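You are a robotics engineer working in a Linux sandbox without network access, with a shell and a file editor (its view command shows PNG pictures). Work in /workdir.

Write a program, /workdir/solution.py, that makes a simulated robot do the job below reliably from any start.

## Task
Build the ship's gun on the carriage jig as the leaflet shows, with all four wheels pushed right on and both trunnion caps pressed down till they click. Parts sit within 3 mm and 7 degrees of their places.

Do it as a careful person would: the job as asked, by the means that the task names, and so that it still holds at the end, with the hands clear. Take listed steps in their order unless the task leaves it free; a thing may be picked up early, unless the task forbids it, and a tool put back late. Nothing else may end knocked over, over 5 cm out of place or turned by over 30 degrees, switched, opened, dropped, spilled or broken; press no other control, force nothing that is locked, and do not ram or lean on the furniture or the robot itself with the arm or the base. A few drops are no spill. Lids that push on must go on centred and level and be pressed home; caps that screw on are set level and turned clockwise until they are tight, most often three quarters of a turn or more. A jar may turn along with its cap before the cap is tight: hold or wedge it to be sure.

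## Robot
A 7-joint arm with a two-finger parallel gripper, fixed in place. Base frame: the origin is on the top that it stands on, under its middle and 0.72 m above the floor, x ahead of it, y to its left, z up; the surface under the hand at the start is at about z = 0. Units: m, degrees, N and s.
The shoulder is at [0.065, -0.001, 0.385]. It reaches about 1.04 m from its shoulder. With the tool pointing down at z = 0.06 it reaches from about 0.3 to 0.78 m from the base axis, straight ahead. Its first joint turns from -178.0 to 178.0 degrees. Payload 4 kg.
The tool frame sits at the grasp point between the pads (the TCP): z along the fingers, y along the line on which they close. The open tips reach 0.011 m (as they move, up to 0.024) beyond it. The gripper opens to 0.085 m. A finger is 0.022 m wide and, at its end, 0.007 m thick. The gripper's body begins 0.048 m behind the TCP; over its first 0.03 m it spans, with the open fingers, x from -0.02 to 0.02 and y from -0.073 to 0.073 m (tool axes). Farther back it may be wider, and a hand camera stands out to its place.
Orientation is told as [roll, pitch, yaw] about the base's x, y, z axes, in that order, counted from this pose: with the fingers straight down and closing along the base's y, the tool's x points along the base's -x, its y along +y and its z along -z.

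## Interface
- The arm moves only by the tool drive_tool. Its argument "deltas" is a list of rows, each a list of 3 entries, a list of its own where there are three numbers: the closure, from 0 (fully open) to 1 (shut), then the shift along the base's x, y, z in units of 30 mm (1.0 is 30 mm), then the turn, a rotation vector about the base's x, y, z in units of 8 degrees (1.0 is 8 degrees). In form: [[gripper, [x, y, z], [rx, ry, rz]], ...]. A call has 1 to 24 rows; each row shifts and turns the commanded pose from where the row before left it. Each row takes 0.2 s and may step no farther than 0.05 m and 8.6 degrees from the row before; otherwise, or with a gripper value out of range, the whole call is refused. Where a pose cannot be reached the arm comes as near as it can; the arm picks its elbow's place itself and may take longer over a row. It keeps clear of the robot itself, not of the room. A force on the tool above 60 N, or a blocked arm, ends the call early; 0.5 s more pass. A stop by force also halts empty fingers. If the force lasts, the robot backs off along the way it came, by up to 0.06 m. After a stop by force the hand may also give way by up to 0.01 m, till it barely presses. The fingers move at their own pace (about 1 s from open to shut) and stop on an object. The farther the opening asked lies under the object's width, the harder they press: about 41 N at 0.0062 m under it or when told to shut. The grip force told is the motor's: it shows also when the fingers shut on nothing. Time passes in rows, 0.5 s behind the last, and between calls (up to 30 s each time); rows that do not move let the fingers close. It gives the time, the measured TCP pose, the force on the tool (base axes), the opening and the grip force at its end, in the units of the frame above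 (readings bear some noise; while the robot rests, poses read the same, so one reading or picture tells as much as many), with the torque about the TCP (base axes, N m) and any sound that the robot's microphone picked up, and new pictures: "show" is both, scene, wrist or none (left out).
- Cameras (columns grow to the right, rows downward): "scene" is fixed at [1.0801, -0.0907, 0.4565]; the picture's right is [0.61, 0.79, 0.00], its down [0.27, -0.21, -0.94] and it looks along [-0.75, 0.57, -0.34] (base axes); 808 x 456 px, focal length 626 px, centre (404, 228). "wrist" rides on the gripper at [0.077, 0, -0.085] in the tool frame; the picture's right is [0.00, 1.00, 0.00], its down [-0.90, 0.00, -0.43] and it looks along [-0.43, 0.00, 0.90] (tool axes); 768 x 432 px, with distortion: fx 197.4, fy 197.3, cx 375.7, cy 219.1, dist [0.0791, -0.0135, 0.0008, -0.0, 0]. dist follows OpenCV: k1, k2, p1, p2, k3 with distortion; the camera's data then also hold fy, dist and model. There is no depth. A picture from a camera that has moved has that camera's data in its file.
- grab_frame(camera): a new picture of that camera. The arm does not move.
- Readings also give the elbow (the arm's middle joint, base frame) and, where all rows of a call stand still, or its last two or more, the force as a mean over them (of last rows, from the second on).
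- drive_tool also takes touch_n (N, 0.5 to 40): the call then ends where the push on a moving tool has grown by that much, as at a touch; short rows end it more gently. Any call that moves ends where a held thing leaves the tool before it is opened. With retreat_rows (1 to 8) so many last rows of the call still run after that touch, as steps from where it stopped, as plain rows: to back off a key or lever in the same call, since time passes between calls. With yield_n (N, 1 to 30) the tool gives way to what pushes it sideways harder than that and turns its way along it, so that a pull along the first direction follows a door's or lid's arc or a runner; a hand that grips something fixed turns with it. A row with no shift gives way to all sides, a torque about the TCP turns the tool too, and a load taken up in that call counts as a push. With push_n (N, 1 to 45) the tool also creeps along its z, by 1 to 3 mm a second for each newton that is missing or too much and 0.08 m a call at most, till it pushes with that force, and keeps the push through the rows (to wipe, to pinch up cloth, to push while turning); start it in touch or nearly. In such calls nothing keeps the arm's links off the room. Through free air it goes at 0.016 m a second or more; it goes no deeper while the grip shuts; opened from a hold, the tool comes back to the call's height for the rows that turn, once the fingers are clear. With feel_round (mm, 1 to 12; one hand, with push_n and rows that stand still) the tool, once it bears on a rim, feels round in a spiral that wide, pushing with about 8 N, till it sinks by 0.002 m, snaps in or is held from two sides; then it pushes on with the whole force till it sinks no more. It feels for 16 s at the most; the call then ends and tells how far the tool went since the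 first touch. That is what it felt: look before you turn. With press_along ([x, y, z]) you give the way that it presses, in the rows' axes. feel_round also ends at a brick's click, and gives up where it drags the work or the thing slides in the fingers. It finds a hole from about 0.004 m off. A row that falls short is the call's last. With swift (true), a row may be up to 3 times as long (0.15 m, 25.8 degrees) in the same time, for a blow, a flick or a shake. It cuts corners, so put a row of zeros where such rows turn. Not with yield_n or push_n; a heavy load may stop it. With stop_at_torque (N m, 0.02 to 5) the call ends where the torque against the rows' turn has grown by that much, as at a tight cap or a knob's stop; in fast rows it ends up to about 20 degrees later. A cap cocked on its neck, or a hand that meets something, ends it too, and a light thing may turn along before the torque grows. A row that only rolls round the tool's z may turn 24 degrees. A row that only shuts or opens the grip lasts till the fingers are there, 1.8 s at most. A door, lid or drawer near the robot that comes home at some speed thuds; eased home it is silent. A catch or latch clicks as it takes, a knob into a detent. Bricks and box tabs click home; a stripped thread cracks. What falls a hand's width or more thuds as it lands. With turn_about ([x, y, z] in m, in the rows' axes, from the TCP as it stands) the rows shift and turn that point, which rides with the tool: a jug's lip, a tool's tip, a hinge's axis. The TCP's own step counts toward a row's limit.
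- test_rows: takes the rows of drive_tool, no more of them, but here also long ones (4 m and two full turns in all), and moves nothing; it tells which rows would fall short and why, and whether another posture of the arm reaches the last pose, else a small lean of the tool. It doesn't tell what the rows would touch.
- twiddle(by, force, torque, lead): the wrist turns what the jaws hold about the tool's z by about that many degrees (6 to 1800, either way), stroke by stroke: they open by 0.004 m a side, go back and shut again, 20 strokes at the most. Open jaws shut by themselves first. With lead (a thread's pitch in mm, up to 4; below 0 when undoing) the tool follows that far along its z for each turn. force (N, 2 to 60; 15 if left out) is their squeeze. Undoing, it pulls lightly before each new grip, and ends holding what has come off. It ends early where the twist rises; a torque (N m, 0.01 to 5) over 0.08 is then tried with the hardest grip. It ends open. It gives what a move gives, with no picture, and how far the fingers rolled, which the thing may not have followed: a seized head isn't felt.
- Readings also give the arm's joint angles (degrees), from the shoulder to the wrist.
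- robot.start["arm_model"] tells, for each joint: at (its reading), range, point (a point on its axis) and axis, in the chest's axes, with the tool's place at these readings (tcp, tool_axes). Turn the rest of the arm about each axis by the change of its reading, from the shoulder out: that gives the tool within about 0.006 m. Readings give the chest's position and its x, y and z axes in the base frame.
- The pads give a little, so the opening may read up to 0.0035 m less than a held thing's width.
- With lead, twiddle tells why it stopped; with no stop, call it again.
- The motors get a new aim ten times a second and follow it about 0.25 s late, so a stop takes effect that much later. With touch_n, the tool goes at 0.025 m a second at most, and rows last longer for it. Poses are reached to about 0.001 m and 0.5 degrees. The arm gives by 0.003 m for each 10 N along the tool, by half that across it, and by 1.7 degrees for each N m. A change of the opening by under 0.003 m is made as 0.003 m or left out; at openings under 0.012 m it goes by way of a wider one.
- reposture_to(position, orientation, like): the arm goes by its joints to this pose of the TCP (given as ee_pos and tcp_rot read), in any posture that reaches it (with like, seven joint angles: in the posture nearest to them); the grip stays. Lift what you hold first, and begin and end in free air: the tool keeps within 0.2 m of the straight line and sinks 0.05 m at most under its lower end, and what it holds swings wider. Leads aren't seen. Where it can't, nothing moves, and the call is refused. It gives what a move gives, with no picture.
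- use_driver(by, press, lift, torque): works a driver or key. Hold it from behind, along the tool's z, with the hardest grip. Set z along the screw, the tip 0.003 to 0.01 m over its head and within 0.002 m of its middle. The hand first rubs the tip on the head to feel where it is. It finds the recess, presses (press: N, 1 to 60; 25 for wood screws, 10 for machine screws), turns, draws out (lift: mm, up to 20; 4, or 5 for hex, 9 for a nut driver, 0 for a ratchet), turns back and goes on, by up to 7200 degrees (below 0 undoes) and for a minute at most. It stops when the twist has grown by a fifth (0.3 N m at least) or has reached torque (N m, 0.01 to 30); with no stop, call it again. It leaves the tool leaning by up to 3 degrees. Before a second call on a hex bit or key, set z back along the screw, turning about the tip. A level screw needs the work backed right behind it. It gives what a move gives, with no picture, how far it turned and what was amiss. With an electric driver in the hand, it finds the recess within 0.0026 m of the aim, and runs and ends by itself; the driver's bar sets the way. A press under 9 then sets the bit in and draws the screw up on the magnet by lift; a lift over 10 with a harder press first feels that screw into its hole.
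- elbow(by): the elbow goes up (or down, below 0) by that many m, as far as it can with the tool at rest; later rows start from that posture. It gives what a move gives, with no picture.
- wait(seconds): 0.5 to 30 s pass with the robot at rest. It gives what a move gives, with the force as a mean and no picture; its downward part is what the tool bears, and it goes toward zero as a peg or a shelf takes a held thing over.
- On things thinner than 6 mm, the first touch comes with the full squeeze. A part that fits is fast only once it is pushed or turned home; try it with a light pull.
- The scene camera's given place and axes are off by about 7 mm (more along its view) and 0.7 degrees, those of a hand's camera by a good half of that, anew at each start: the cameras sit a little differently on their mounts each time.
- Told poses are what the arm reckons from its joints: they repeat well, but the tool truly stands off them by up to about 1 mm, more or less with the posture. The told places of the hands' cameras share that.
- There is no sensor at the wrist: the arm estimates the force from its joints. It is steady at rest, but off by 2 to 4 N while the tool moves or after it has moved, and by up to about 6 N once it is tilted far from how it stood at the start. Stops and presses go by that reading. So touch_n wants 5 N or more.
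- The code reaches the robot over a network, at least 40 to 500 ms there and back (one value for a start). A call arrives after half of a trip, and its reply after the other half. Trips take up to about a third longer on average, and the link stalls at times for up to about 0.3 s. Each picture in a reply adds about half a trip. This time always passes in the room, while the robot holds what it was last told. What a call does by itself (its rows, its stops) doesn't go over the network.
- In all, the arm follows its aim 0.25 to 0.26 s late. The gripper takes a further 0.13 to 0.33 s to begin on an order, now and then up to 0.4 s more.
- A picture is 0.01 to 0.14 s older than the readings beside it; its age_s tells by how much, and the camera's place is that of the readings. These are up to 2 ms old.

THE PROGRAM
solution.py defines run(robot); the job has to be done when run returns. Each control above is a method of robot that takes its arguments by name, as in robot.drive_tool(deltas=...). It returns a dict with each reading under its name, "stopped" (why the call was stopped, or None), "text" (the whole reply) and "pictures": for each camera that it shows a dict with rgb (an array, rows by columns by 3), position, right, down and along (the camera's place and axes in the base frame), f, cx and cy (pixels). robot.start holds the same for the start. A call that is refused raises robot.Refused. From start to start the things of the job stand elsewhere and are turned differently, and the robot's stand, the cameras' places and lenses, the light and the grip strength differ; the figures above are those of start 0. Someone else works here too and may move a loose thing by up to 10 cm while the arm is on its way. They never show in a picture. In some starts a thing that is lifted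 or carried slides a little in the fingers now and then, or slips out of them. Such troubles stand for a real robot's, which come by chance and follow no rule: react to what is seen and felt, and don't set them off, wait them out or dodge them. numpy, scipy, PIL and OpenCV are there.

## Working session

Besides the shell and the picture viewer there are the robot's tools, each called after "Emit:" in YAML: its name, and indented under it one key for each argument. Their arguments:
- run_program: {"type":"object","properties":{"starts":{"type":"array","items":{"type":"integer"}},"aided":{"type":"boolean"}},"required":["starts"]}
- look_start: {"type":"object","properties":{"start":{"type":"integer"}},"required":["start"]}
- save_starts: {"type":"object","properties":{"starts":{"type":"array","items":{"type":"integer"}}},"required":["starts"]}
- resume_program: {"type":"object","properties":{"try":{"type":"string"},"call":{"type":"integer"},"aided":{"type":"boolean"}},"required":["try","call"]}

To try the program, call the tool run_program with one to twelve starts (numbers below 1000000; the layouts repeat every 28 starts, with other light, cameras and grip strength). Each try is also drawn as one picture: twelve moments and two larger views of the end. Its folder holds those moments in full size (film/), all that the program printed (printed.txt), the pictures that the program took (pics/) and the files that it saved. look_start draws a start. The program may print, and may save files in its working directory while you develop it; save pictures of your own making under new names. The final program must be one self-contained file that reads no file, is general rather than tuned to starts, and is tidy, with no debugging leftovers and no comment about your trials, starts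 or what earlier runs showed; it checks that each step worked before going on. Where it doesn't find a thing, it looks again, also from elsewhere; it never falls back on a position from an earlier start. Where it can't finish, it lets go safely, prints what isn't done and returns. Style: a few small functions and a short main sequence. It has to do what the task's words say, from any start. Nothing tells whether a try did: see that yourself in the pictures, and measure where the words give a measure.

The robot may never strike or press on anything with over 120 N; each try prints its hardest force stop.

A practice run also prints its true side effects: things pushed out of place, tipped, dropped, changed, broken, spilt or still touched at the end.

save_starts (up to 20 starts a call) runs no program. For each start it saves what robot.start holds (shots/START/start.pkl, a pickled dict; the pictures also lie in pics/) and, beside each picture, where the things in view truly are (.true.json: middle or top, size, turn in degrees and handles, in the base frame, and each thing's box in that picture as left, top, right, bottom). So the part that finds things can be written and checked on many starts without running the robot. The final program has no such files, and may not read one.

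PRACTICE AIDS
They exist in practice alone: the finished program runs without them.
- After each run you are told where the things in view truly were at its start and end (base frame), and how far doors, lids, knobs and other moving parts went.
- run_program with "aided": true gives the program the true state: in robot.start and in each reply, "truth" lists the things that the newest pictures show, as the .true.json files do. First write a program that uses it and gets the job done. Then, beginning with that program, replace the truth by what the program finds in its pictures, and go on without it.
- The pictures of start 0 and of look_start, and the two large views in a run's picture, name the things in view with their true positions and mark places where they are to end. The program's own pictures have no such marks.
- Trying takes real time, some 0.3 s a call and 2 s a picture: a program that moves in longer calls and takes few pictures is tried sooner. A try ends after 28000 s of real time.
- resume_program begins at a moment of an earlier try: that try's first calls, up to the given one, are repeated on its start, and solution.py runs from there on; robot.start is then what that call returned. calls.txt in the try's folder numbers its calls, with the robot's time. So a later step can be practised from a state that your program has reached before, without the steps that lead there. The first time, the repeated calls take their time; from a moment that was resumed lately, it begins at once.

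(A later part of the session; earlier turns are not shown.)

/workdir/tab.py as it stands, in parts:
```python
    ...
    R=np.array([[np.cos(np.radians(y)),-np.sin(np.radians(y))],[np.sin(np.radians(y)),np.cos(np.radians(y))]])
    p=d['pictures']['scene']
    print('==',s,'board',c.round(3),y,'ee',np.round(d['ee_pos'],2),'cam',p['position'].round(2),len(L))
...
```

View /workdir/v/a.png

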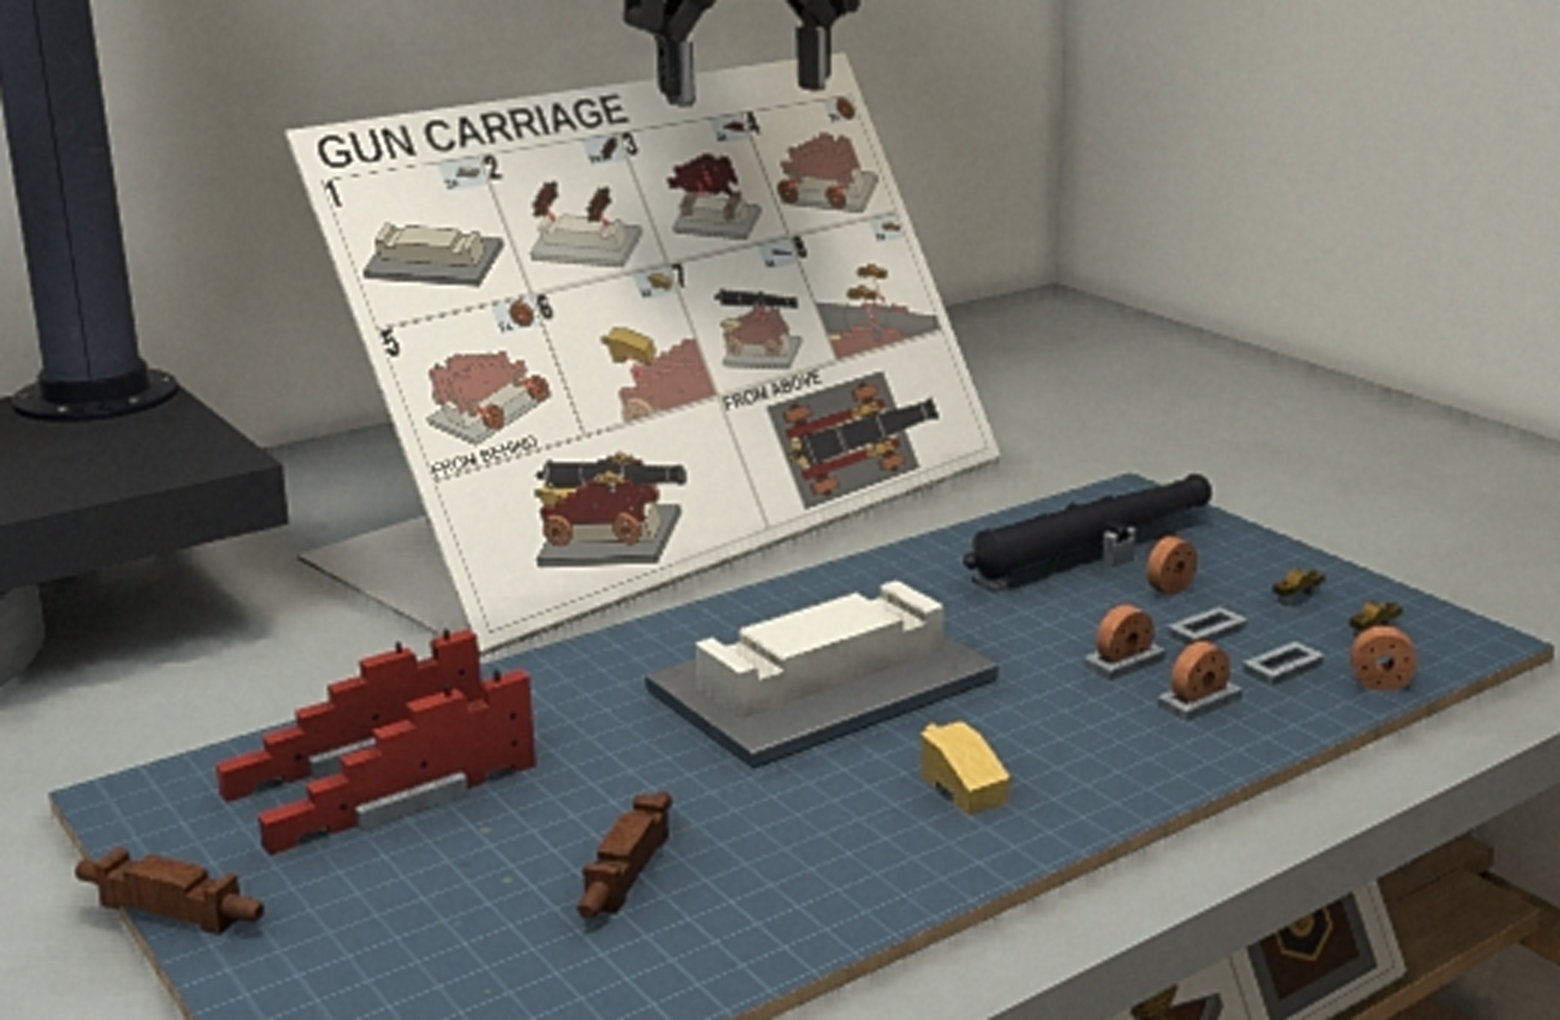

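```bash
cd /workdir
cat > lib0.py <<'E'
import numpy as np, cv2, pickle, json
from scipy.spatial.transform import Rotation as Rot
R0=np.diag([-1.,1.,-1.])
def rot(r): return Rot.from_euler('xyz',r,degrees=True).as_matrix()@R0
def rpy(R): return Rot.from_matrix(R@R0.T).as_euler('xyz',degrees=True)
def RZ(a): return Rot.from_euler('z',a,degrees=True).as_matrix()
def RY(a): return Rot.from_euler('y',a,degrees=True).as_matrix()
def RX(a): return Rot.from_euler('x',a,degrees=True).as_matrix()
CAMP=np.array([0.077,0,-0.085]); CAMR=np.array([[0,1,0],[-0.9026,0,-0.4305],[-0.4305,0,0.9026]]).T
class Arm:
    def __init__(s,robot):
        s.r=robot; s.last=robot.start; s.g=0.; s.shots=[]
    @property
    def p(s): return np.array(s.last['ee_pos'])
    @property
    def R(s): return rot(s.last['tcp_rot'])
    def move(s,p=None,R=None,g=None,step=0.045,astep=8.,show='none',**kw):
        p=s.p if p is None else np.array(p,float); R=s.R if R is None else R
        if g is not None: s.g=g
        d=p-s.p; w=np.degrees(Rot.from_matrix(R@s.R.T).as_rotvec())
        n=max(1,int(np.ceil(max(np.linalg.norm(d)/step,np.linalg.norm(w)/astep))))
        row=[s.g,list(d/n/0.03),list(w/n/8)]
        while n>0:
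            k=min(n,24); n-=k
            s.last=s.r.drive_tool(deltas=[row]*k,show=show if n==0 else 'none',**kw)
            if s.last['stopped']: print('stopped',s.last['stopped']); break
        return s.last
    def posture(s,p,R,like=None):
        kw={} if like is None else {'like':like}
        s.last=s.r.reposture_to(position=list(map(float,p)),orientation=list(map(float,rpy(R))),**kw)
    def snap(s,name,cam='wrist'):
        r=s.r.grab_frame(camera=cam); pic=r['pictures'][cam]
        s.shots.append((name,pic,r.get('truth'),s.p,s.R))
        cv2.imwrite(f'x_{name}.png',pic['rgb'][...,::-1])
        return pic
    def dump(s): pickle.dump(s.shots,open('x_shots.pkl','wb'))
def cam_pose(c,t,up=(0,0,1)):
    c=np.array(c,float); a=np.array(t)-c; a/=np.linalg.norm(a)
    r=np.cross(a,up); r/=np.linalg.norm(r); d=np.cross(a,r)
    R=np.array([r,d,a]).T@CAMR.T
    return c-R@CAMP,R
E
cat > ex.py <<'E'
def run(robot):
    A=Arm(robot)
    A.move([0.2,0.5,0.36])
    print(A.last['text'])
    A.move([0.4,0.45,0.33],rot([0,0,60]))
    print(A.last['text'])
    A.move([0.4,0.45,0.3],rot([0,0,180]))
    print(A.last['text'])
    n=RZ(9)@np.array([np.cos(np.radians(30)),0,np.sin(np.radians(30))])
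    e=RZ(9)@np.array([0,1,0]); u=np.cross(n,e)
    c0=np.array([0.085,0.475,0.133])
    for i,(a,b,d) in enumerate([(0,0,.2),(-.1,.05,.14),(.1,.05,.14),(.1,-.02,.14),(-.1,-.02,.14)]):
        t=c0+a*e+b*u
        p,R=cam_pose(t+n*d,t,(0,0,-1))
        print(p,rpy(R))
        print(robot.test_rows(deltas=[[0,list((p-A.p)/.03),list(np.degrees(Rot.from_matrix(R@A.R.T).as_rotvec())/8)]])['text'])
        p,R=cam_pose(t+n*d,t,(0,0,1))
        print(p,rpy(R))
        print(robot.test_rows(deltas=[[0,list((p-A.p)/.03),list(np.degrees(Rot.from_matrix(R@A.R.T).as_rotvec())/8)]])['text'])
    A.snap('a')
    print(A.r.grab_frame(camera='wrist')['text'])
E
cat lib0.py ex.py > solution.py
```

```text
(no output)
```

Emit:
run_program:
  starts: [0]
  aided: true

```text
start 0: the program ran to its end; ended at 10 s after 15 calls; force stops 0; side effects: none; picture: runs/004_start0/film.png
truly, at the start (base frame, m): axletree middle [0.356, 0.075, 0.019], turned -58.0 degrees; carriage cheek middle [0.28, 0.184, 0.036], turned 90.0 degrees; axletree middle [0.445, 0.237, 0.019], turned 39.0 degrees; carriage cheek middle [0.335, 0.184, 0.036], turned 90.0 degrees; carriage wheel middle [0.43, 0.54, 0.024], turned 90.0 degrees; carriage wheel middle [0.379, 0.625, 0.024], turned -86.0 degrees; carriage wheel middle [0.485, 0.54, 0.024], turned 90.0 degrees; carriage wheel middle [0.529, 0.627, 0.024], turned 49.0 degrees; quoin middle [0.474, 0.393, 0.021], turned -6.0 degrees; gun barrel middle [0.31, 0.623, 0.028], turned 90.0 degrees; trunnion cap middle [0.43, 0.675, 0.021], turned 90.0 degrees; trunnion cap middle [0.485, 0.675, 0.021], turned 90.0 degrees; gun carriage leaflet middle [0.076, 0.475, 0.133], turned 99.0 degrees; carriage jig middle [0.355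, 0.4, 0.027], turned 90.0 degrees; gun carriage board middle [0.39, 0.4, 0.014], turned 90.0 degrees
truly, at the end (base frame, m): axletree middle [0.356, 0.075, 0.019], turned -58.0 degrees; carriage cheek middle [0.28, 0.184, 0.036], turned 90.0 degrees; axletree middle [0.445, 0.237, 0.019], turned 39.0 degrees; carriage cheek middle [0.335, 0.184, 0.036], turned 90.0 degrees; carriage wheel middle [0.43, 0.54, 0.024], turned 90.0 degrees; carriage wheel middle [0.379, 0.625, 0.024], turned -86.0 degrees; carriage wheel middle [0.485, 0.54, 0.024], turned 90.0 degrees; carriage wheel middle [0.529, 0.627, 0.024], turned 49.0 degrees; quoin middle [0.474, 0.393, 0.021], turned -6.0 degrees; gun barrel middle [0.31, 0.623, 0.028], turned 90.0 degrees; trunnion cap middle [0.43, 0.675, 0.021], turned 90.0 degrees; trunnion cap middle [0.485, 0.675, 0.021], turned 90.0 degrees; carriage jig middle [0.355, 0.4, 0.027], turned 90.0 degrees; gun carriage board middle [0.39, 0.4, 0.014], turned 90.0 degrees; gun carriage leaflet middle [0.076, 0.475, 0.133], turned 99.0 degrees
int 6, 7 at its end (1 is at the shoulder); short by 0.002 m and 8.0 degrees)
joints allow a turn about the tool's z of: [360.0, 0.0]
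chest position: [0.0001, -0.0001, 0.3846]
chest axes: [[1.0, 0.0, 0.0], [0.0, 1.0, 0.0], [0.0, 0.0, 1.0]]
[0.14584304 0.48463659 0.20656415] [   0.          -34.50093684 -171.        ]
would fall short: row 1 (row 1: joint 6, 7 at its end (1 is at the shoulder); short by 0.278 m and 101.0 degrees; another posture of the arm reaches the last pose)
[0.17834559 0.48978449 0.14956635] [-4.77083202e-15  8.54990632e+01  9.00000000e+00]
would fall short: row 1 (row 1: joint 6, 7 at its end (1 is at the shoulder); short by 0.161 m and 65.0 degrees; another posture of the arm reaches the last pose)
[0.08547248 0.37382832 0.21986542] [ 1.27222187e-14 -3.45009368e+01 -1.71000000e+02]
would fall short: row 1 (row 1: joint 6, 7 at its end (1 is at the shoulder); short by 0.328 m and 99.0 degrees; another posture of the arm reaches the last pose)
[0.11797503 0.37897622 0.16286762] [2.14687441e-14 8.54990632e+01 9.00000000e+00]
every row is in reach
[0.05418559 0.57136599 0.21986542] [   0.          -34.50093684 -171.        ]
would fall short: row 1 (row 1: joint 6, 7 at its end (1 is at the shoulder); short by 0.368 m and 99.0 degrees; another posture of the arm reaches the last pose)
[0.08668814 0.57651389 0.16286762] [1.59822873e-13 8.54990632e+01 9.00000000e+00]
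would fall short: row 1 (row 1: joint 6 at its end (1 is at the shoulder); short by 0.213 m and 66.0 degrees; another posture of the arm reaches the last pose)
[0.08875468 0.5768412  0.15924365] [-1.27222187e-14 -3.45009368e+01 -1.71000000e+02]
would fall short: row 1 (row 1: joint 6, 7 at its end (1 is at the shoulder); short by 0.361 m and 99.0 degrees; another posture of the arm reaches the last pose)
[0.12125723 0.58198909 0.10224584] [-3.97569335e-14  8.54990632e+01  9.00000000e+00]
would fall short: row 1 (row 1: joint 6, 7 at its end (1 is at the shoulder); short by 0.232 m and 70.0 degrees; no clear posture reaches the last pose from here; it does with the tool turned by [2.0, 0.0, -30.0] degrees about the base axes)
[0.12004157 0.37930353 0.15924365] [-1.27222187e-14 -3.45009368e+01 -1.71000000e+02]
would fall short: row 1 (row 1: joint 6, 7 at its end (1 is at the shoulder); short by 0.321 m and 99.0 degrees; another posture of the arm reaches the last pose)
[0.15254413 0.38445143 0.10224584] [8.74652537e-15 8.54990632e+01 9.00000000e+00]
every row is in reach
taken
```

```bash
cd /workdir; ls runs/004_start0 runs/004_start0/*/; head -50 runs/004_start0/printed.txt; cat runs/004_start0/calls.txt | cut -c1-200; ls
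```

```text
runs/004_start0:
calls.txt
film
film.png
pics
printed.txt
solution.py
x_a.png

runs/004_start0/film/:
00_0s.png
01_0s.png
02_0s.png
03_6s.png
04_6s.png
05_6s.png
06_6s.png
07_6s.png
08_6s.png
09_10s.png
10_10s.png
11_10s.png

runs/004_start0/pics/:
000_scene.json
000_scene.png
000_wrist.json
000_wrist.png
015_wrist.json
015_wrist.png
016_wrist.json
016_wrist.png
time: 1.4
ee_pos: [0.2001, 0.4997, 0.3599]
tcp_rot: [0.2, 0.0, 0.0]
contact_force: [-1.2, 0.6, -0.3]
torque: [-0.06, -0.23, 0.1]
finger_gap: 0.0851
gripper_force: 0.0
joint angles: [68.6, 31.0, -9.5, 73.6, 5.0, 75.6, 101.9]
elbow: [0.144, 0.1992, 0.746]
joints allow a turn about the tool's z of: [310.0, -110.0]
chest position: [0.0001, -0.0001, 0.3846]
chest axes: [[1.0, -0.0001, 0.0], [0.0001, 1.0, 0.0], [0.0, 0.0, 1.0]]
time: 3.8
ee_pos: [0.3998, 0.4506, 0.3299]
tcp_rot: [0.1, 0.1, 60.3]
contact_force: [-2.6, 1.3, -0.4]
torque: [-0.11, -0.33, 0.04]
finger_gap: 0.0851
gripper_force: 0.2
joint angles: [39.6, 41.0, -27.2, 65.1, 17.7, 77.8, 175.6]
elbow: [0.2751, 0.1701, 0.704]
joints allow a turn about the tool's z of: [360.0, -10.0]
chest position: [0.0001, -0.0001, 0.3846]
chest axes: [[1.0, 0.0, 0.0], [0.0, 1.0, 0.0], [0.0, 0.0, 1.0]]
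time: 6.3
ee_pos: [0.3999, 0.4501, 0.322]
tcp_rot: [-0.1, -0.2, 91.6]
contact_force: [-2.0, -0.4, -0.4]
torque: [0.13, -0.34, 0.19]
finger_gap: 0.0851
gripper_force: 0.1
joint angles: [27.2, 77.5, -114.6, 65.9, 88.1, 117.2, 175.3]
elbow: [0.431, 0.175, 0.481]
out of reach, approached as far as the arm can: row 5 (row 5: joint 6, 7 at its end (1 is at the shoulder); short by 0.002 m and 8.0 degrees)
joints allow a turn about the tool's z of: [360.0, 0.0]
chest position: [0.0001, -0.0001, 0.3846]
chest axes: [[1.0, 0.0, 0.0], [0.0, 1.0, 0.0], [0.0, 0.0, 1.0]]
[0.14584304 0.48463659 0.20656415] [   0.          -34.50093684 -171.        ]
would fall short: row 1 (row 1: joint 6, 7 at its end (1 is at the shoulder); short by 0.278 m and 101.0 degrees; another posture of the arm reaches the last pose)
[0.17834559 0.48978449 0.14956635] [-4.77083202e-15  8.54990632e+01  9.00000000e+00]
would fall short: row 1 (row 1: joint 6, 7 at its end (1 is at the shoulder); short by 0.161 m and 65.0 degrees; another posture of the arm reaches the last pose)
[0.08547248 0.37382832 0.21986542] [ 1.27222187e-14 -3.45009368e+01 -1.71000000e+02]
would fall short: row 1 (row 1: joint 6, 7 at its end (1 is at the shoulder); short by 0.328 m and 99.0 degrees; another posture of the arm reaches the last pose)
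[0.11797503 0.37897622 0.16286762] [2.14687441e-14 8.54990632e+01 9.00000000e+00]
every row is in reach
[0.05418559 0.57136599 0.21986542] [   0.          -34.50093684 -171.        ]
would fall short: row 1 (row 1: joint 6, 7 at its end (1 is at the shoulder); short by 0.368 m and 99.0 degrees; another posture of the arm reaches the last pose)
[0.08668814 0.57651389 0.16286762] [1.59822873e-13 8.54990632e+01 9.00000000e+00]
would fall short: row 1 (row 1: joint 6 at its end (1 is at the shoulder); short by 0.213 m and 66.0 degrees; another posture of the arm reaches the last pose)
[0.08875468 0.5768412  0.15924365] [-1.27222187e-14 -3.45009368e+01 -1.71000000e+02]
1 1.4 s drive_tool
2 3.8 s drive_tool
3 6.3 s drive_tool
4 6.5 s test_rows
5 6.7 s test_rows
6 7.0 s test_rows
7 7.2 s test_rows
8 7.5 s test_rows
9 7.8 s test_rows
10 8.0 s test_rows
11 8.3 s test_rows
12 8.5 s test_rows
13 8.8 s test_rows
14 9.0 s grab_frame
15 9.4 s grab_frame
crop.py
ex.py
lib0.py
pics
runs
shots
solution.py
start0
tab.py
v
```

```bash
cd /workdir; cat > ex.py <<'E'
def run(robot):
    A=Arm(robot)
    A.move([0.2,0.5,0.36])
    A.move([0.35,0.45,0.33],rot([0,0,-170]))
    print(A.last['text'])
    n=RZ(9)@np.array([np.cos(np.radians(30)),0,np.sin(np.radians(30))])
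    e=RZ(9)@np.array([0,1,0]); u=np.cross(n,e)
    c0=np.array([0.085,0.475,0.133])
    for i,(a,b,d) in enumerate([(0,0,.22),(-.1,.06,.15),(0,.06,.15),(.1,.06,.15),(.1,-.02,.15),(0,-.02,.15),(-.1,-.02,.15)]):
        t=c0+a*e+b*u
        p,R=cam_pose(t+n*d,t,(0,0,-1))
        A.move(p,R)
        print(A.last['text'])
        A.snap(f'l{i}')
    A.move([0.35,0.45,0.3],rot([0,0,-170]))
    A.snap('o')
    A.dump()
E
cat lib0.py ex.py > solution.py
```

```text
(no output)
```

Emit:
run_program:
  starts: [0]
  aided: true

```text
start 0: the program ran to its end; ended at 24 s after 18 calls; force stops 0; side effects: none; picture: runs/005_start0/film.png
truly, at the start (base frame, m): axletree middle [0.356, 0.075, 0.019], turned -58.0 degrees; carriage cheek middle [0.28, 0.184, 0.036], turned 90.0 degrees; axletree middle [0.445, 0.237, 0.019], turned 39.0 degrees; carriage cheek middle [0.335, 0.184, 0.036], turned 90.0 degrees; carriage wheel middle [0.43, 0.54, 0.024], turned 90.0 degrees; carriage wheel middle [0.379, 0.625, 0.024], turned -86.0 degrees; carriage wheel middle [0.485, 0.54, 0.024], turned 90.0 degrees; carriage wheel middle [0.529, 0.627, 0.024], turned 49.0 degrees; quoin middle [0.474, 0.393, 0.021], turned -6.0 degrees; gun barrel middle [0.31, 0.623, 0.028], turned 90.0 degrees; trunnion cap middle [0.43, 0.675, 0.021], turned 90.0 degrees; trunnion cap middle [0.485, 0.675, 0.021], turned 90.0 degrees; gun carriage leaflet middle [0.076, 0.475, 0.133], turned 99.0 degrees; carriage jig middle [0.355, 0.4, 0.027], turned 90.0 degrees; gun carriage board middle [0.39, 0.4, 0.014], turned 90.0 degrees
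truly, at the end (base frame, m): axletree middle [0.356, 0.075, 0.019], turned -58.0 degrees; carriage cheek middle [0.28, 0.184, 0.036], turned 90.0 degrees; axletree middle [0.445, 0.237, 0.019], turned 39.0 degrees; carriage cheek middle [0.335, 0.184, 0.036], turned 90.0 degrees; carriage wheel middle [0.43, 0.54, 0.024], turned 90.0 degrees; carriage wheel middle [0.379, 0.625, 0.024], turned -86.0 degrees; carriage wheel middle [0.485, 0.54, 0.024], turned 90.0 degrees; carriage wheel middle [0.529, 0.627, 0.024], turned 49.0 degrees; quoin middle [0.474, 0.393, 0.021], turned -6.0 degrees; gun barrel middle [0.31, 0.623, 0.028], turned 90.0 degrees; trunnion cap middle [0.43, 0.675, 0.021], turned 90.0 degrees; trunnion cap middle [0.485, 0.675, 0.021], turned 90.0 degrees; carriage jig middle [0.355, 0.4, 0.027], turned 90.0 degrees; gun carriage board middle [0.39, 0.4, 0.014], turned 90.0 degrees; gun carriage leaflet middle [0.076, 0.475, 0.133], turned 99.0 degrees
4, -34.5, -170.7]
contact_force: [0.0, 1.0, 1.3]
torque: [0.03, 0.03, 0.3]
finger_gap: 0.0851
gripper_force: 0.1
joint angles: [75.3, 36.0, 18.2, 104.6, -38.4, 71.1, -26.2]
elbow: [0.1289, 0.239, 0.724]
joints allow a turn about the tool's z of: [180.0, -310.0]
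chest position: [0.0001, -0.0001, 0.3846]
chest axes: [[1.0, 0.0, 0.0], [0.0, 1.0, 0.0], [0.0, 0.0, 1.0]]
time: 12.8
ee_pos: [0.0744, 0.4731, 0.2332]
tcp_rot: [0.3, -34.8, -171.5]
contact_force: [0.8, 0.1, 0.7]
torque: [0.05, 0.19, 0.06]
finger_gap: 0.0851
gripper_force: 0.2
joint angles: [79.2, 44.6, 17.2, 85.9, -41.1, 77.9, -37.2]
elbow: [0.1209, 0.2901, 0.6831]
joints allow a turn about the tool's z of: [150.0, -290.0]
chest position: [0.0001, -0.0001, 0.3846]
chest axes: [[1.0, 0.0, 0.0], [0.0, 1.0, 0.0], [0.0, 0.0, 1.0]]
time: 14.5
ee_pos: [0.057, 0.5717, 0.233]
tcp_rot: [0.2, -34.2, -170.9]
contact_force: [-2.3, 0.5, 0.5]
torque: [0.07, -0.31, 0.24]
finger_gap: 0.0851
gripper_force: 0.1
joint angles: [81.1, 54.8, 15.4, 62.5, -41.9, 85.6, -49.2]
elbow: [0.1189, 0.3399, 0.626]
joints allow a turn about the tool's z of: [130.0, -280.0]
chest position: [0.0001, -0.0001, 0.3846]
chest axes: [[1.0, 0.0, 0.0], [0.0, 1.0, 0.0], [0.0, 0.0, 1.0]]
time: 16.9
ee_pos: [0.0969, 0.579, 0.1655]
tcp_rot: [0.0, -34.7, -170.9]
contact_force: [-0.2, 0.7, 2.2]
torque: [0.04, -0.15, 0.12]
finger_gap: 0.0851
gripper_force: 0.1
joint angles: [77.5, 62.6, 16.2, 59.0, -43.6, 84.0, -43.8]
elbow: [0.1471, 0.364, 0.5771]
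joints allow a turn about the tool's z of: [140.0, -270.0]
chest position: [0.0001, -0.0001, 0.3846]
chest axes: [[1.0, 0.0, 0.0], [0.0, 1.0, 0.0], [0.0, 0.0, 1.0]]
time: 19.4
ee_pos: [0.1136, 0.48, 0.1633]
tcp_rot: [-0.4, -34.4, -170.7]
contact_force: [-2.8, 2.8, 0.8]
torque: [-0.22, -0.37, 0.42]
finger_gap: 0.0851
gripper_force: 0.0
joint angles: [74.5, 52.8, 15.6, 83.5, -41.5, 73.7, -31.0]
elbow: [0.1549, 0.3219, 0.638]
joints allow a turn about the tool's z of: [160.0, -280.0]
chest position: [0.0001, -0.0001, 0.3846]
chest axes: [[1.0, 0.0, 0.0], [0.0, 1.0, 0.0], [0.0, 0.0, 1.0]]
time: 21.3
ee_pos: [0.1287, 0.3797, 0.1643]
tcp_rot: [-0.4, -34.4, -171.2]
contact_force: [-1.3, 0.4, 1.5]
torque: [0.09, -0.25, 0.07]
finger_gap: 0.0851
gripper_force: 0.0
joint angles: [69.9, 45.7, 16.8, 102.0, -40.3, 66.6, -19.2]
elbow: [0.1689, 0.282, 0.677]
joints allow a turn about the tool's z of: [180.0, -290.0]
chest position: [0.0001, -0.0001, 0.3846]
chest axes: [[1.0, 0.0, 0.0], [0.0, 1.0, 0.0], [0.0, 0.0, 1.0]]
```

```bash
cd /workdir; ls runs/005_start0; python3 -c "
import cv2,numpy as np
I=[cv2.imread(f'runs/005_start0/x_l{i}.png') for i in range(7)]+[cv2.imread('runs/005_start0/x_o.png')]
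I=[cv2.rotate(i,cv2.ROTATE_180) for i in I]
cv2.imwrite('v/a.png',np.vstack([np.hstack(I[i:i+2]) for i in (0,2,4,6)]))"
```

```text
calls.txt
film
film.png
pics
printed.txt
solution.py
x_l0.png
x_l1.png
x_l2.png
x_l3.png
x_l4.png
x_l5.png
x_l6.png
x_o.png
x_shots.pkl
```

View /workdir/v/a.png

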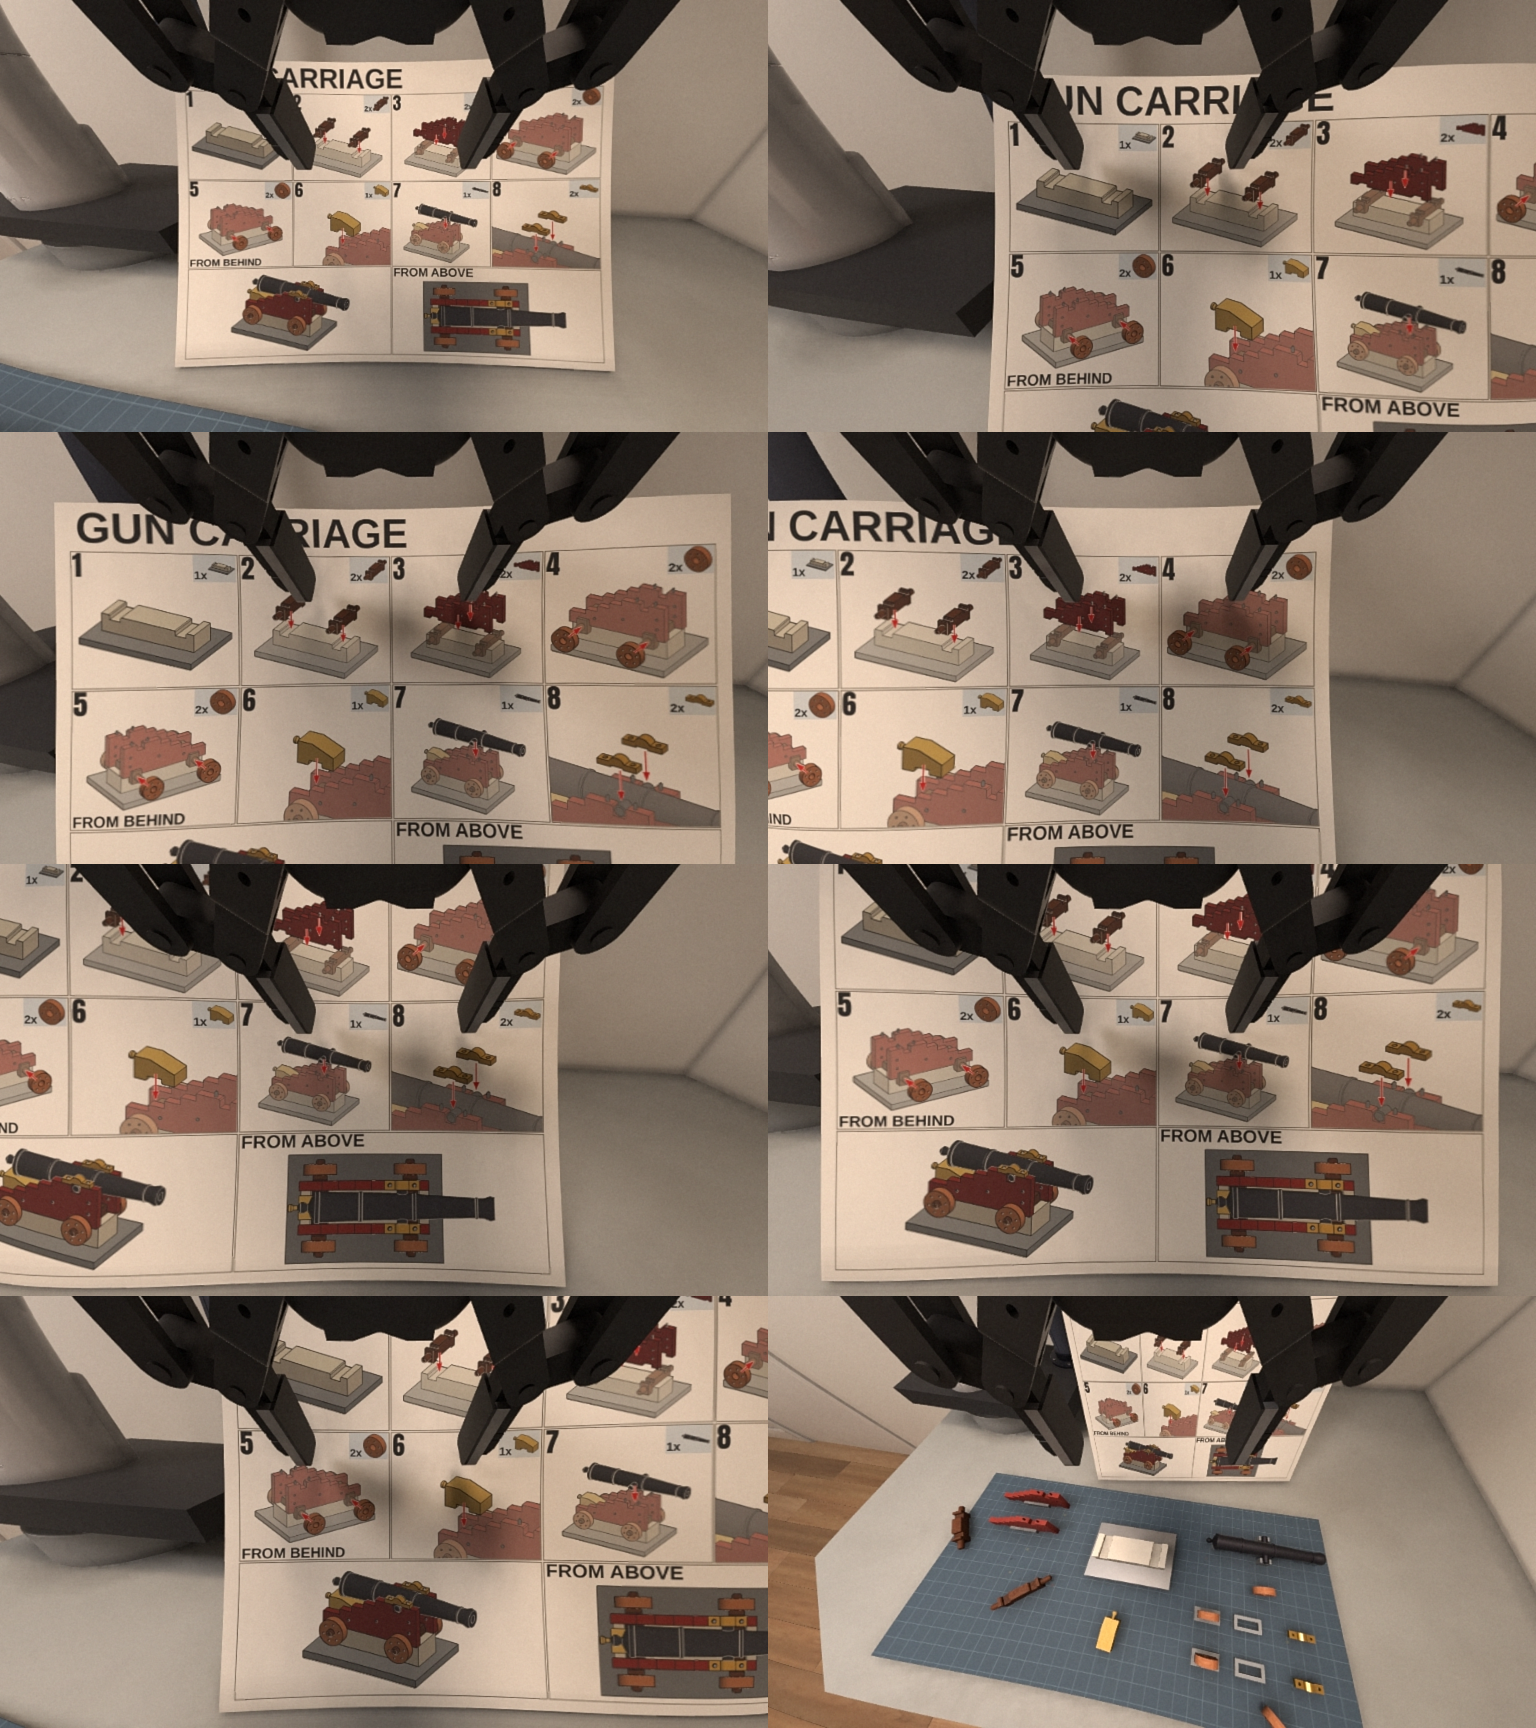

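```bash
cd /workdir; cat > ex.py <<'E'
def view(A,name,t,yaw,d,el):
    "camera at distance d, elevation el, looking along the tool's heading"
    t=np.array(t,float)
    h=RZ(yaw)@np.array([1.,0,0])
    c=t-h*d*np.cos(np.radians(el))+np.array([0,0,d*np.sin(np.radians(el))])
    return c,h
def shot(A,name,t,yaw,back,tcpz,pitch=0):
    # tool over the target: TCP 'back' beyond the target along the heading
    h=RZ(yaw)@np.array([1.,0,0])
    p=np.array([t[0],t[1],0])+h*back+[0,0,tcpz]
    R=rot([0,pitch,yaw])
    if abs(np.degrees(Rot.from_matrix(R@A.R.T).magnitude()))>20 or np.linalg.norm(p[:2]-A.p[:2])>0.05:
        A.move([A.p[0],A.p[1],0.14])
        y0=A.yaw
        for k in range(1,3):
            A.move(A.p+(np.array([p[0],p[1],0.14])-A.p)/(3-k),rot([0,pitch*k/2,y0+(yaw-y0)*k/2]))
    A.yaw=yaw
    A.move(p,R)
    A.last=A.r.wait(seconds=0.5)
    if 'reach' in A.last['text']: print(name,A.last['text'])
    A.snap(name)
def run(robot):
    A=Arm(robot)
    A.move([0.2,0.5,0.36])
    A.move([0.35,0.45,0.33],rot([0,0,-170]))
    n=RZ(9)@np.array([np.cos(np.radians(30)),0,np.sin(np.radians(30))])
    e=RZ(9)@np.array([0,1,0]); u=np.cross(n,e)
    A.move([0.4,0.4,0.2],rot([0,0,-180])); A.yaw=-180
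    for yaw in (-180,-90,0,-270):
        for nm,t,z in [('jig',(0.355,0.4),0.075),('quoin',(0.474,0.393),0.05),('axle',(0.445,0.237),0.048),('cheek',(0.335,0.184),0.085),('wheel',(0.485,0.54),0.06),('cap',(0.485,0.675),0.055),('barrel',(0.31,0.623),0.065)]:
            shot(A,f'{nm}{-yaw}a',t,yaw,0.03,z)
            shot(A,f'{nm}{-yaw}b',t,yaw,-0.01,z)
    A.dump()
E
cat lib0.py ex.py > solution.py
```

```text
(no output)
```

Emit:
run_program:
  starts: [0]

```text
start 0: the program ran to its end; ended at 321 s after 267 calls; force stops 0; side effects: none; picture: runs/006_start0/film.png
truly, at the start (base frame, m): axletree middle [0.356, 0.075, 0.019], turned -58.0 degrees; carriage cheek middle [0.28, 0.184, 0.036], turned 90.0 degrees; axletree middle [0.445, 0.237, 0.019], turned 39.0 degrees; carriage cheek middle [0.335, 0.184, 0.036], turned 90.0 degrees; carriage wheel middle [0.43, 0.54, 0.024], turned 90.0 degrees; carriage wheel middle [0.379, 0.625, 0.024], turned -86.0 degrees; carriage wheel middle [0.485, 0.54, 0.024], turned 90.0 degrees; carriage wheel middle [0.529, 0.627, 0.024], turned 49.0 degrees; quoin middle [0.474, 0.393, 0.021], turned -6.0 degrees; gun barrel middle [0.31, 0.623, 0.028], turned 90.0 degrees; trunnion cap middle [0.43, 0.675, 0.021], turned 90.0 degrees; trunnion cap middle [0.485, 0.675, 0.021], turned 90.0 degrees; gun carriage leaflet middle [0.076, 0.475, 0.133], turned 99.0 degrees; carriage jig middle [0.355, 0.4, 0.027], turned 90.0 degrees; gun carriage board middle [0.39, 0.4, 0.014], turned 90.0 degrees
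truly, at the end (base frame, m): axletree middle [0.356, 0.075, 0.019], turned -58.0 degrees; carriage cheek middle [0.28, 0.184, 0.036], turned 90.0 degrees; axletree middle [0.445, 0.237, 0.019], turned 39.0 degrees; carriage cheek middle [0.335, 0.184, 0.036], turned 90.0 degrees; carriage wheel middle [0.43, 0.54, 0.024], turned 90.0 degrees; carriage wheel middle [0.379, 0.625, 0.024], turned -86.0 degrees; carriage wheel middle [0.485, 0.54, 0.024], turned 90.0 degrees; carriage wheel middle [0.529, 0.627, 0.024], turned 49.0 degrees; quoin middle [0.474, 0.393, 0.021], turned -6.0 degrees; gun barrel middle [0.31, 0.623, 0.028], turned 90.0 degrees; trunnion cap middle [0.43, 0.675, 0.021], turned 90.0 degrees; trunnion cap middle [0.485, 0.675, 0.021], turned 90.0 degrees; carriage jig middle [0.355, 0.4, 0.027], turned 90.0 degrees; gun carriage board middle [0.39, 0.4, 0.014], turned 90.0 degrees; gun carriage leaflet middle [0.076, 0.475, 0.133], turned 99.0 degrees; stern lantern leaflet middle [0.321, 0.62, -0.187], turned 90.0 degrees
```

```bash
cd /workdir; cat runs/006_start0/printed.txt | head -30; cat > mont.py <<'E'
import cv2,numpy as np
def mont(ims,nc,out,s=1):
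    ims=[cv2.resize(i,None,fx=s,fy=s,interpolation=cv2.INTER_CUBIC if s>1 else cv2.INTER_AREA) if s!=1 else i for i in ims]
    h=max(i.shape[0] for i in ims); w=max(i.shape[1] for i in ims)
    nr=-(-len(ims)//nc); M=np.zeros((nr*h,nc*w,3),np.uint8)
    for k,i in enumerate(ims): M[k//nc*h:k//nc*h+i.shape[0],k%nc*w:k%nc*w+i.shape[1]]=i
    cv2.imwrite(out,M)
E
python3 -c "
from mont import *
I=[cv2.imread(f'runs/006_start0/x_{n}{y}b.png') for n in ['jig','axle'] for y in (180,90,0,270)]
mont([i[40:300,180:580] for i in I],4,'v/a.png')"
```

```text
(no output)
```

View /workdir/v/a.png

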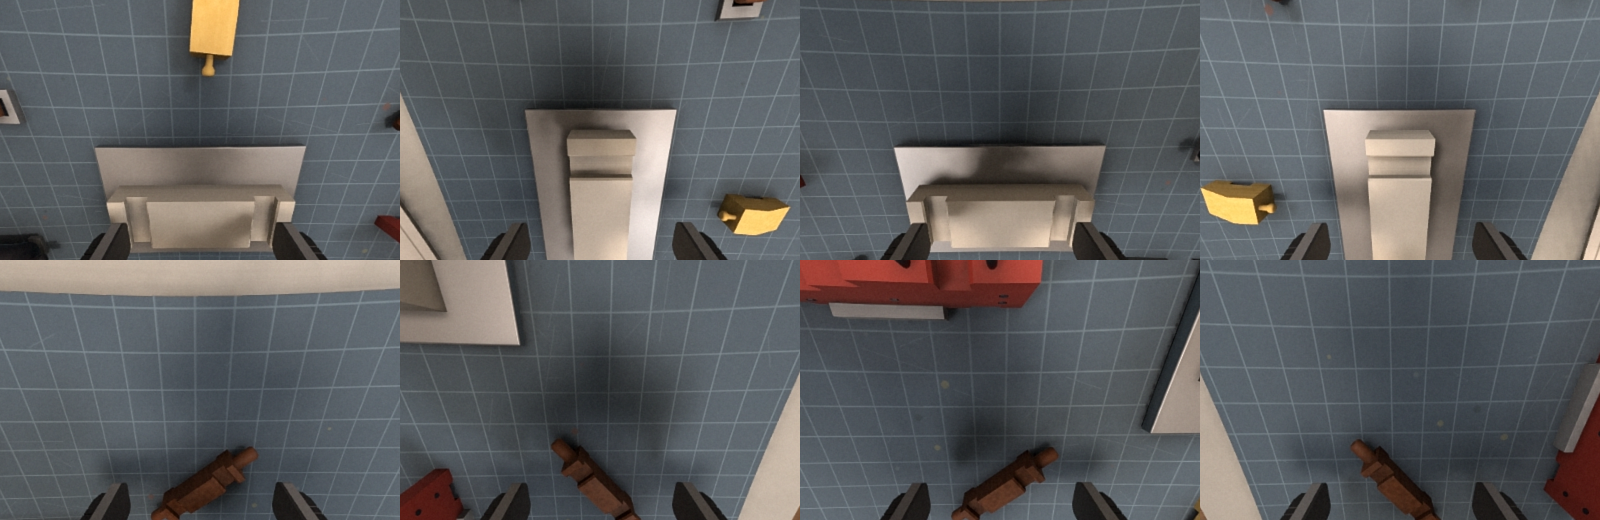

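```bash
cd /workdir; cat > geo.py <<'E'
import numpy as np, cv2, pickle
from lib0 import *
def project(pic,P,dp=np.zeros(3),dr=np.zeros(3)):
    Rc=np.array([pic['right'],pic['down'],pic['along']],float).T
    U,_,V=np.linalg.svd(Rc); Rc=U@V
    c=np.array(pic['position'])+Rc@dp
    Rc=Rc@Rot.from_rotvec(dr).as_matrix()
    Q=(P-c)@Rc
    z=np.maximum(Q[...,2],1e-3)
    x=Q[...,0]/z; y=Q[...,1]/z
    if 'dist' in pic:
        k1,k2,p1,p2,k3=pic['dist']; r2=x*x+y*y; r2c=np.minimum(r2,5.5)
        s=1+k1*r2c+k2*r2c**2+k3*r2c**3
        x,y=x*s+2*p1*x*y+p2*(r2+2*x*x),y*s+p1*(r2+2*y*y)+2*p2*x*y
    return np.stack([x*pic['f']+pic['cx'],y*pic.get('fy',pic['f'])+pic['cy']],-1)
def rect(pic,o,a,b,n,m,**k):
    i,j=np.meshgrid(np.arange(n),np.arange(m))
    P=np.array(o)+i[...,None]*np.array(a)+j[...,None]*np.array(b)
    uv=project(pic,P,**k).astype(np.float32)
    return cv2.remap(np.ascontiguousarray(pic['rgb'][...,::-1]),uv[...,0],uv[...,1],cv2.INTER_CUBIC)
E
python3 -c "
from geo import *
from mont import *
S=pickle.load(open('runs/005_start0/x_shots.pkl','rb'))
p=S[-1][1]; print({k:v for k,v in p.items() if k!='rgb'})
im=rect(p,[0.39-0.2,0.4-0.4,0.009],[0,0.0005,0],[0.0005,0,0],1600,800)
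cv2.rectangle(im,(120,70),(1480,730),(0,0,255),1)
cv2.imwrite('v/a.png',im)
mont([cv2.imread(f'shots/{s}/pics/000_scene.png') for s in range(28)],5,'v/b.png',0.42)
"
```

```text
{'position': array([0.4253, 0.4649, 0.3847]), 'right': array([ 0.177 , -0.9842,  0.0069]), 'down': array([-0.8872, -0.1566,  0.4341]), 'along': array([-0.4262, -0.083 , -0.9008]), 'f': 197.4, 'cx': 375.7, 'cy': 219.1, 'fy': 197.3, 'dist': array([ 0.0791, -0.0135,  0.0008, -0.    ,  0.    ]), 'model': 'radial', 'age_s': 0.119}
```

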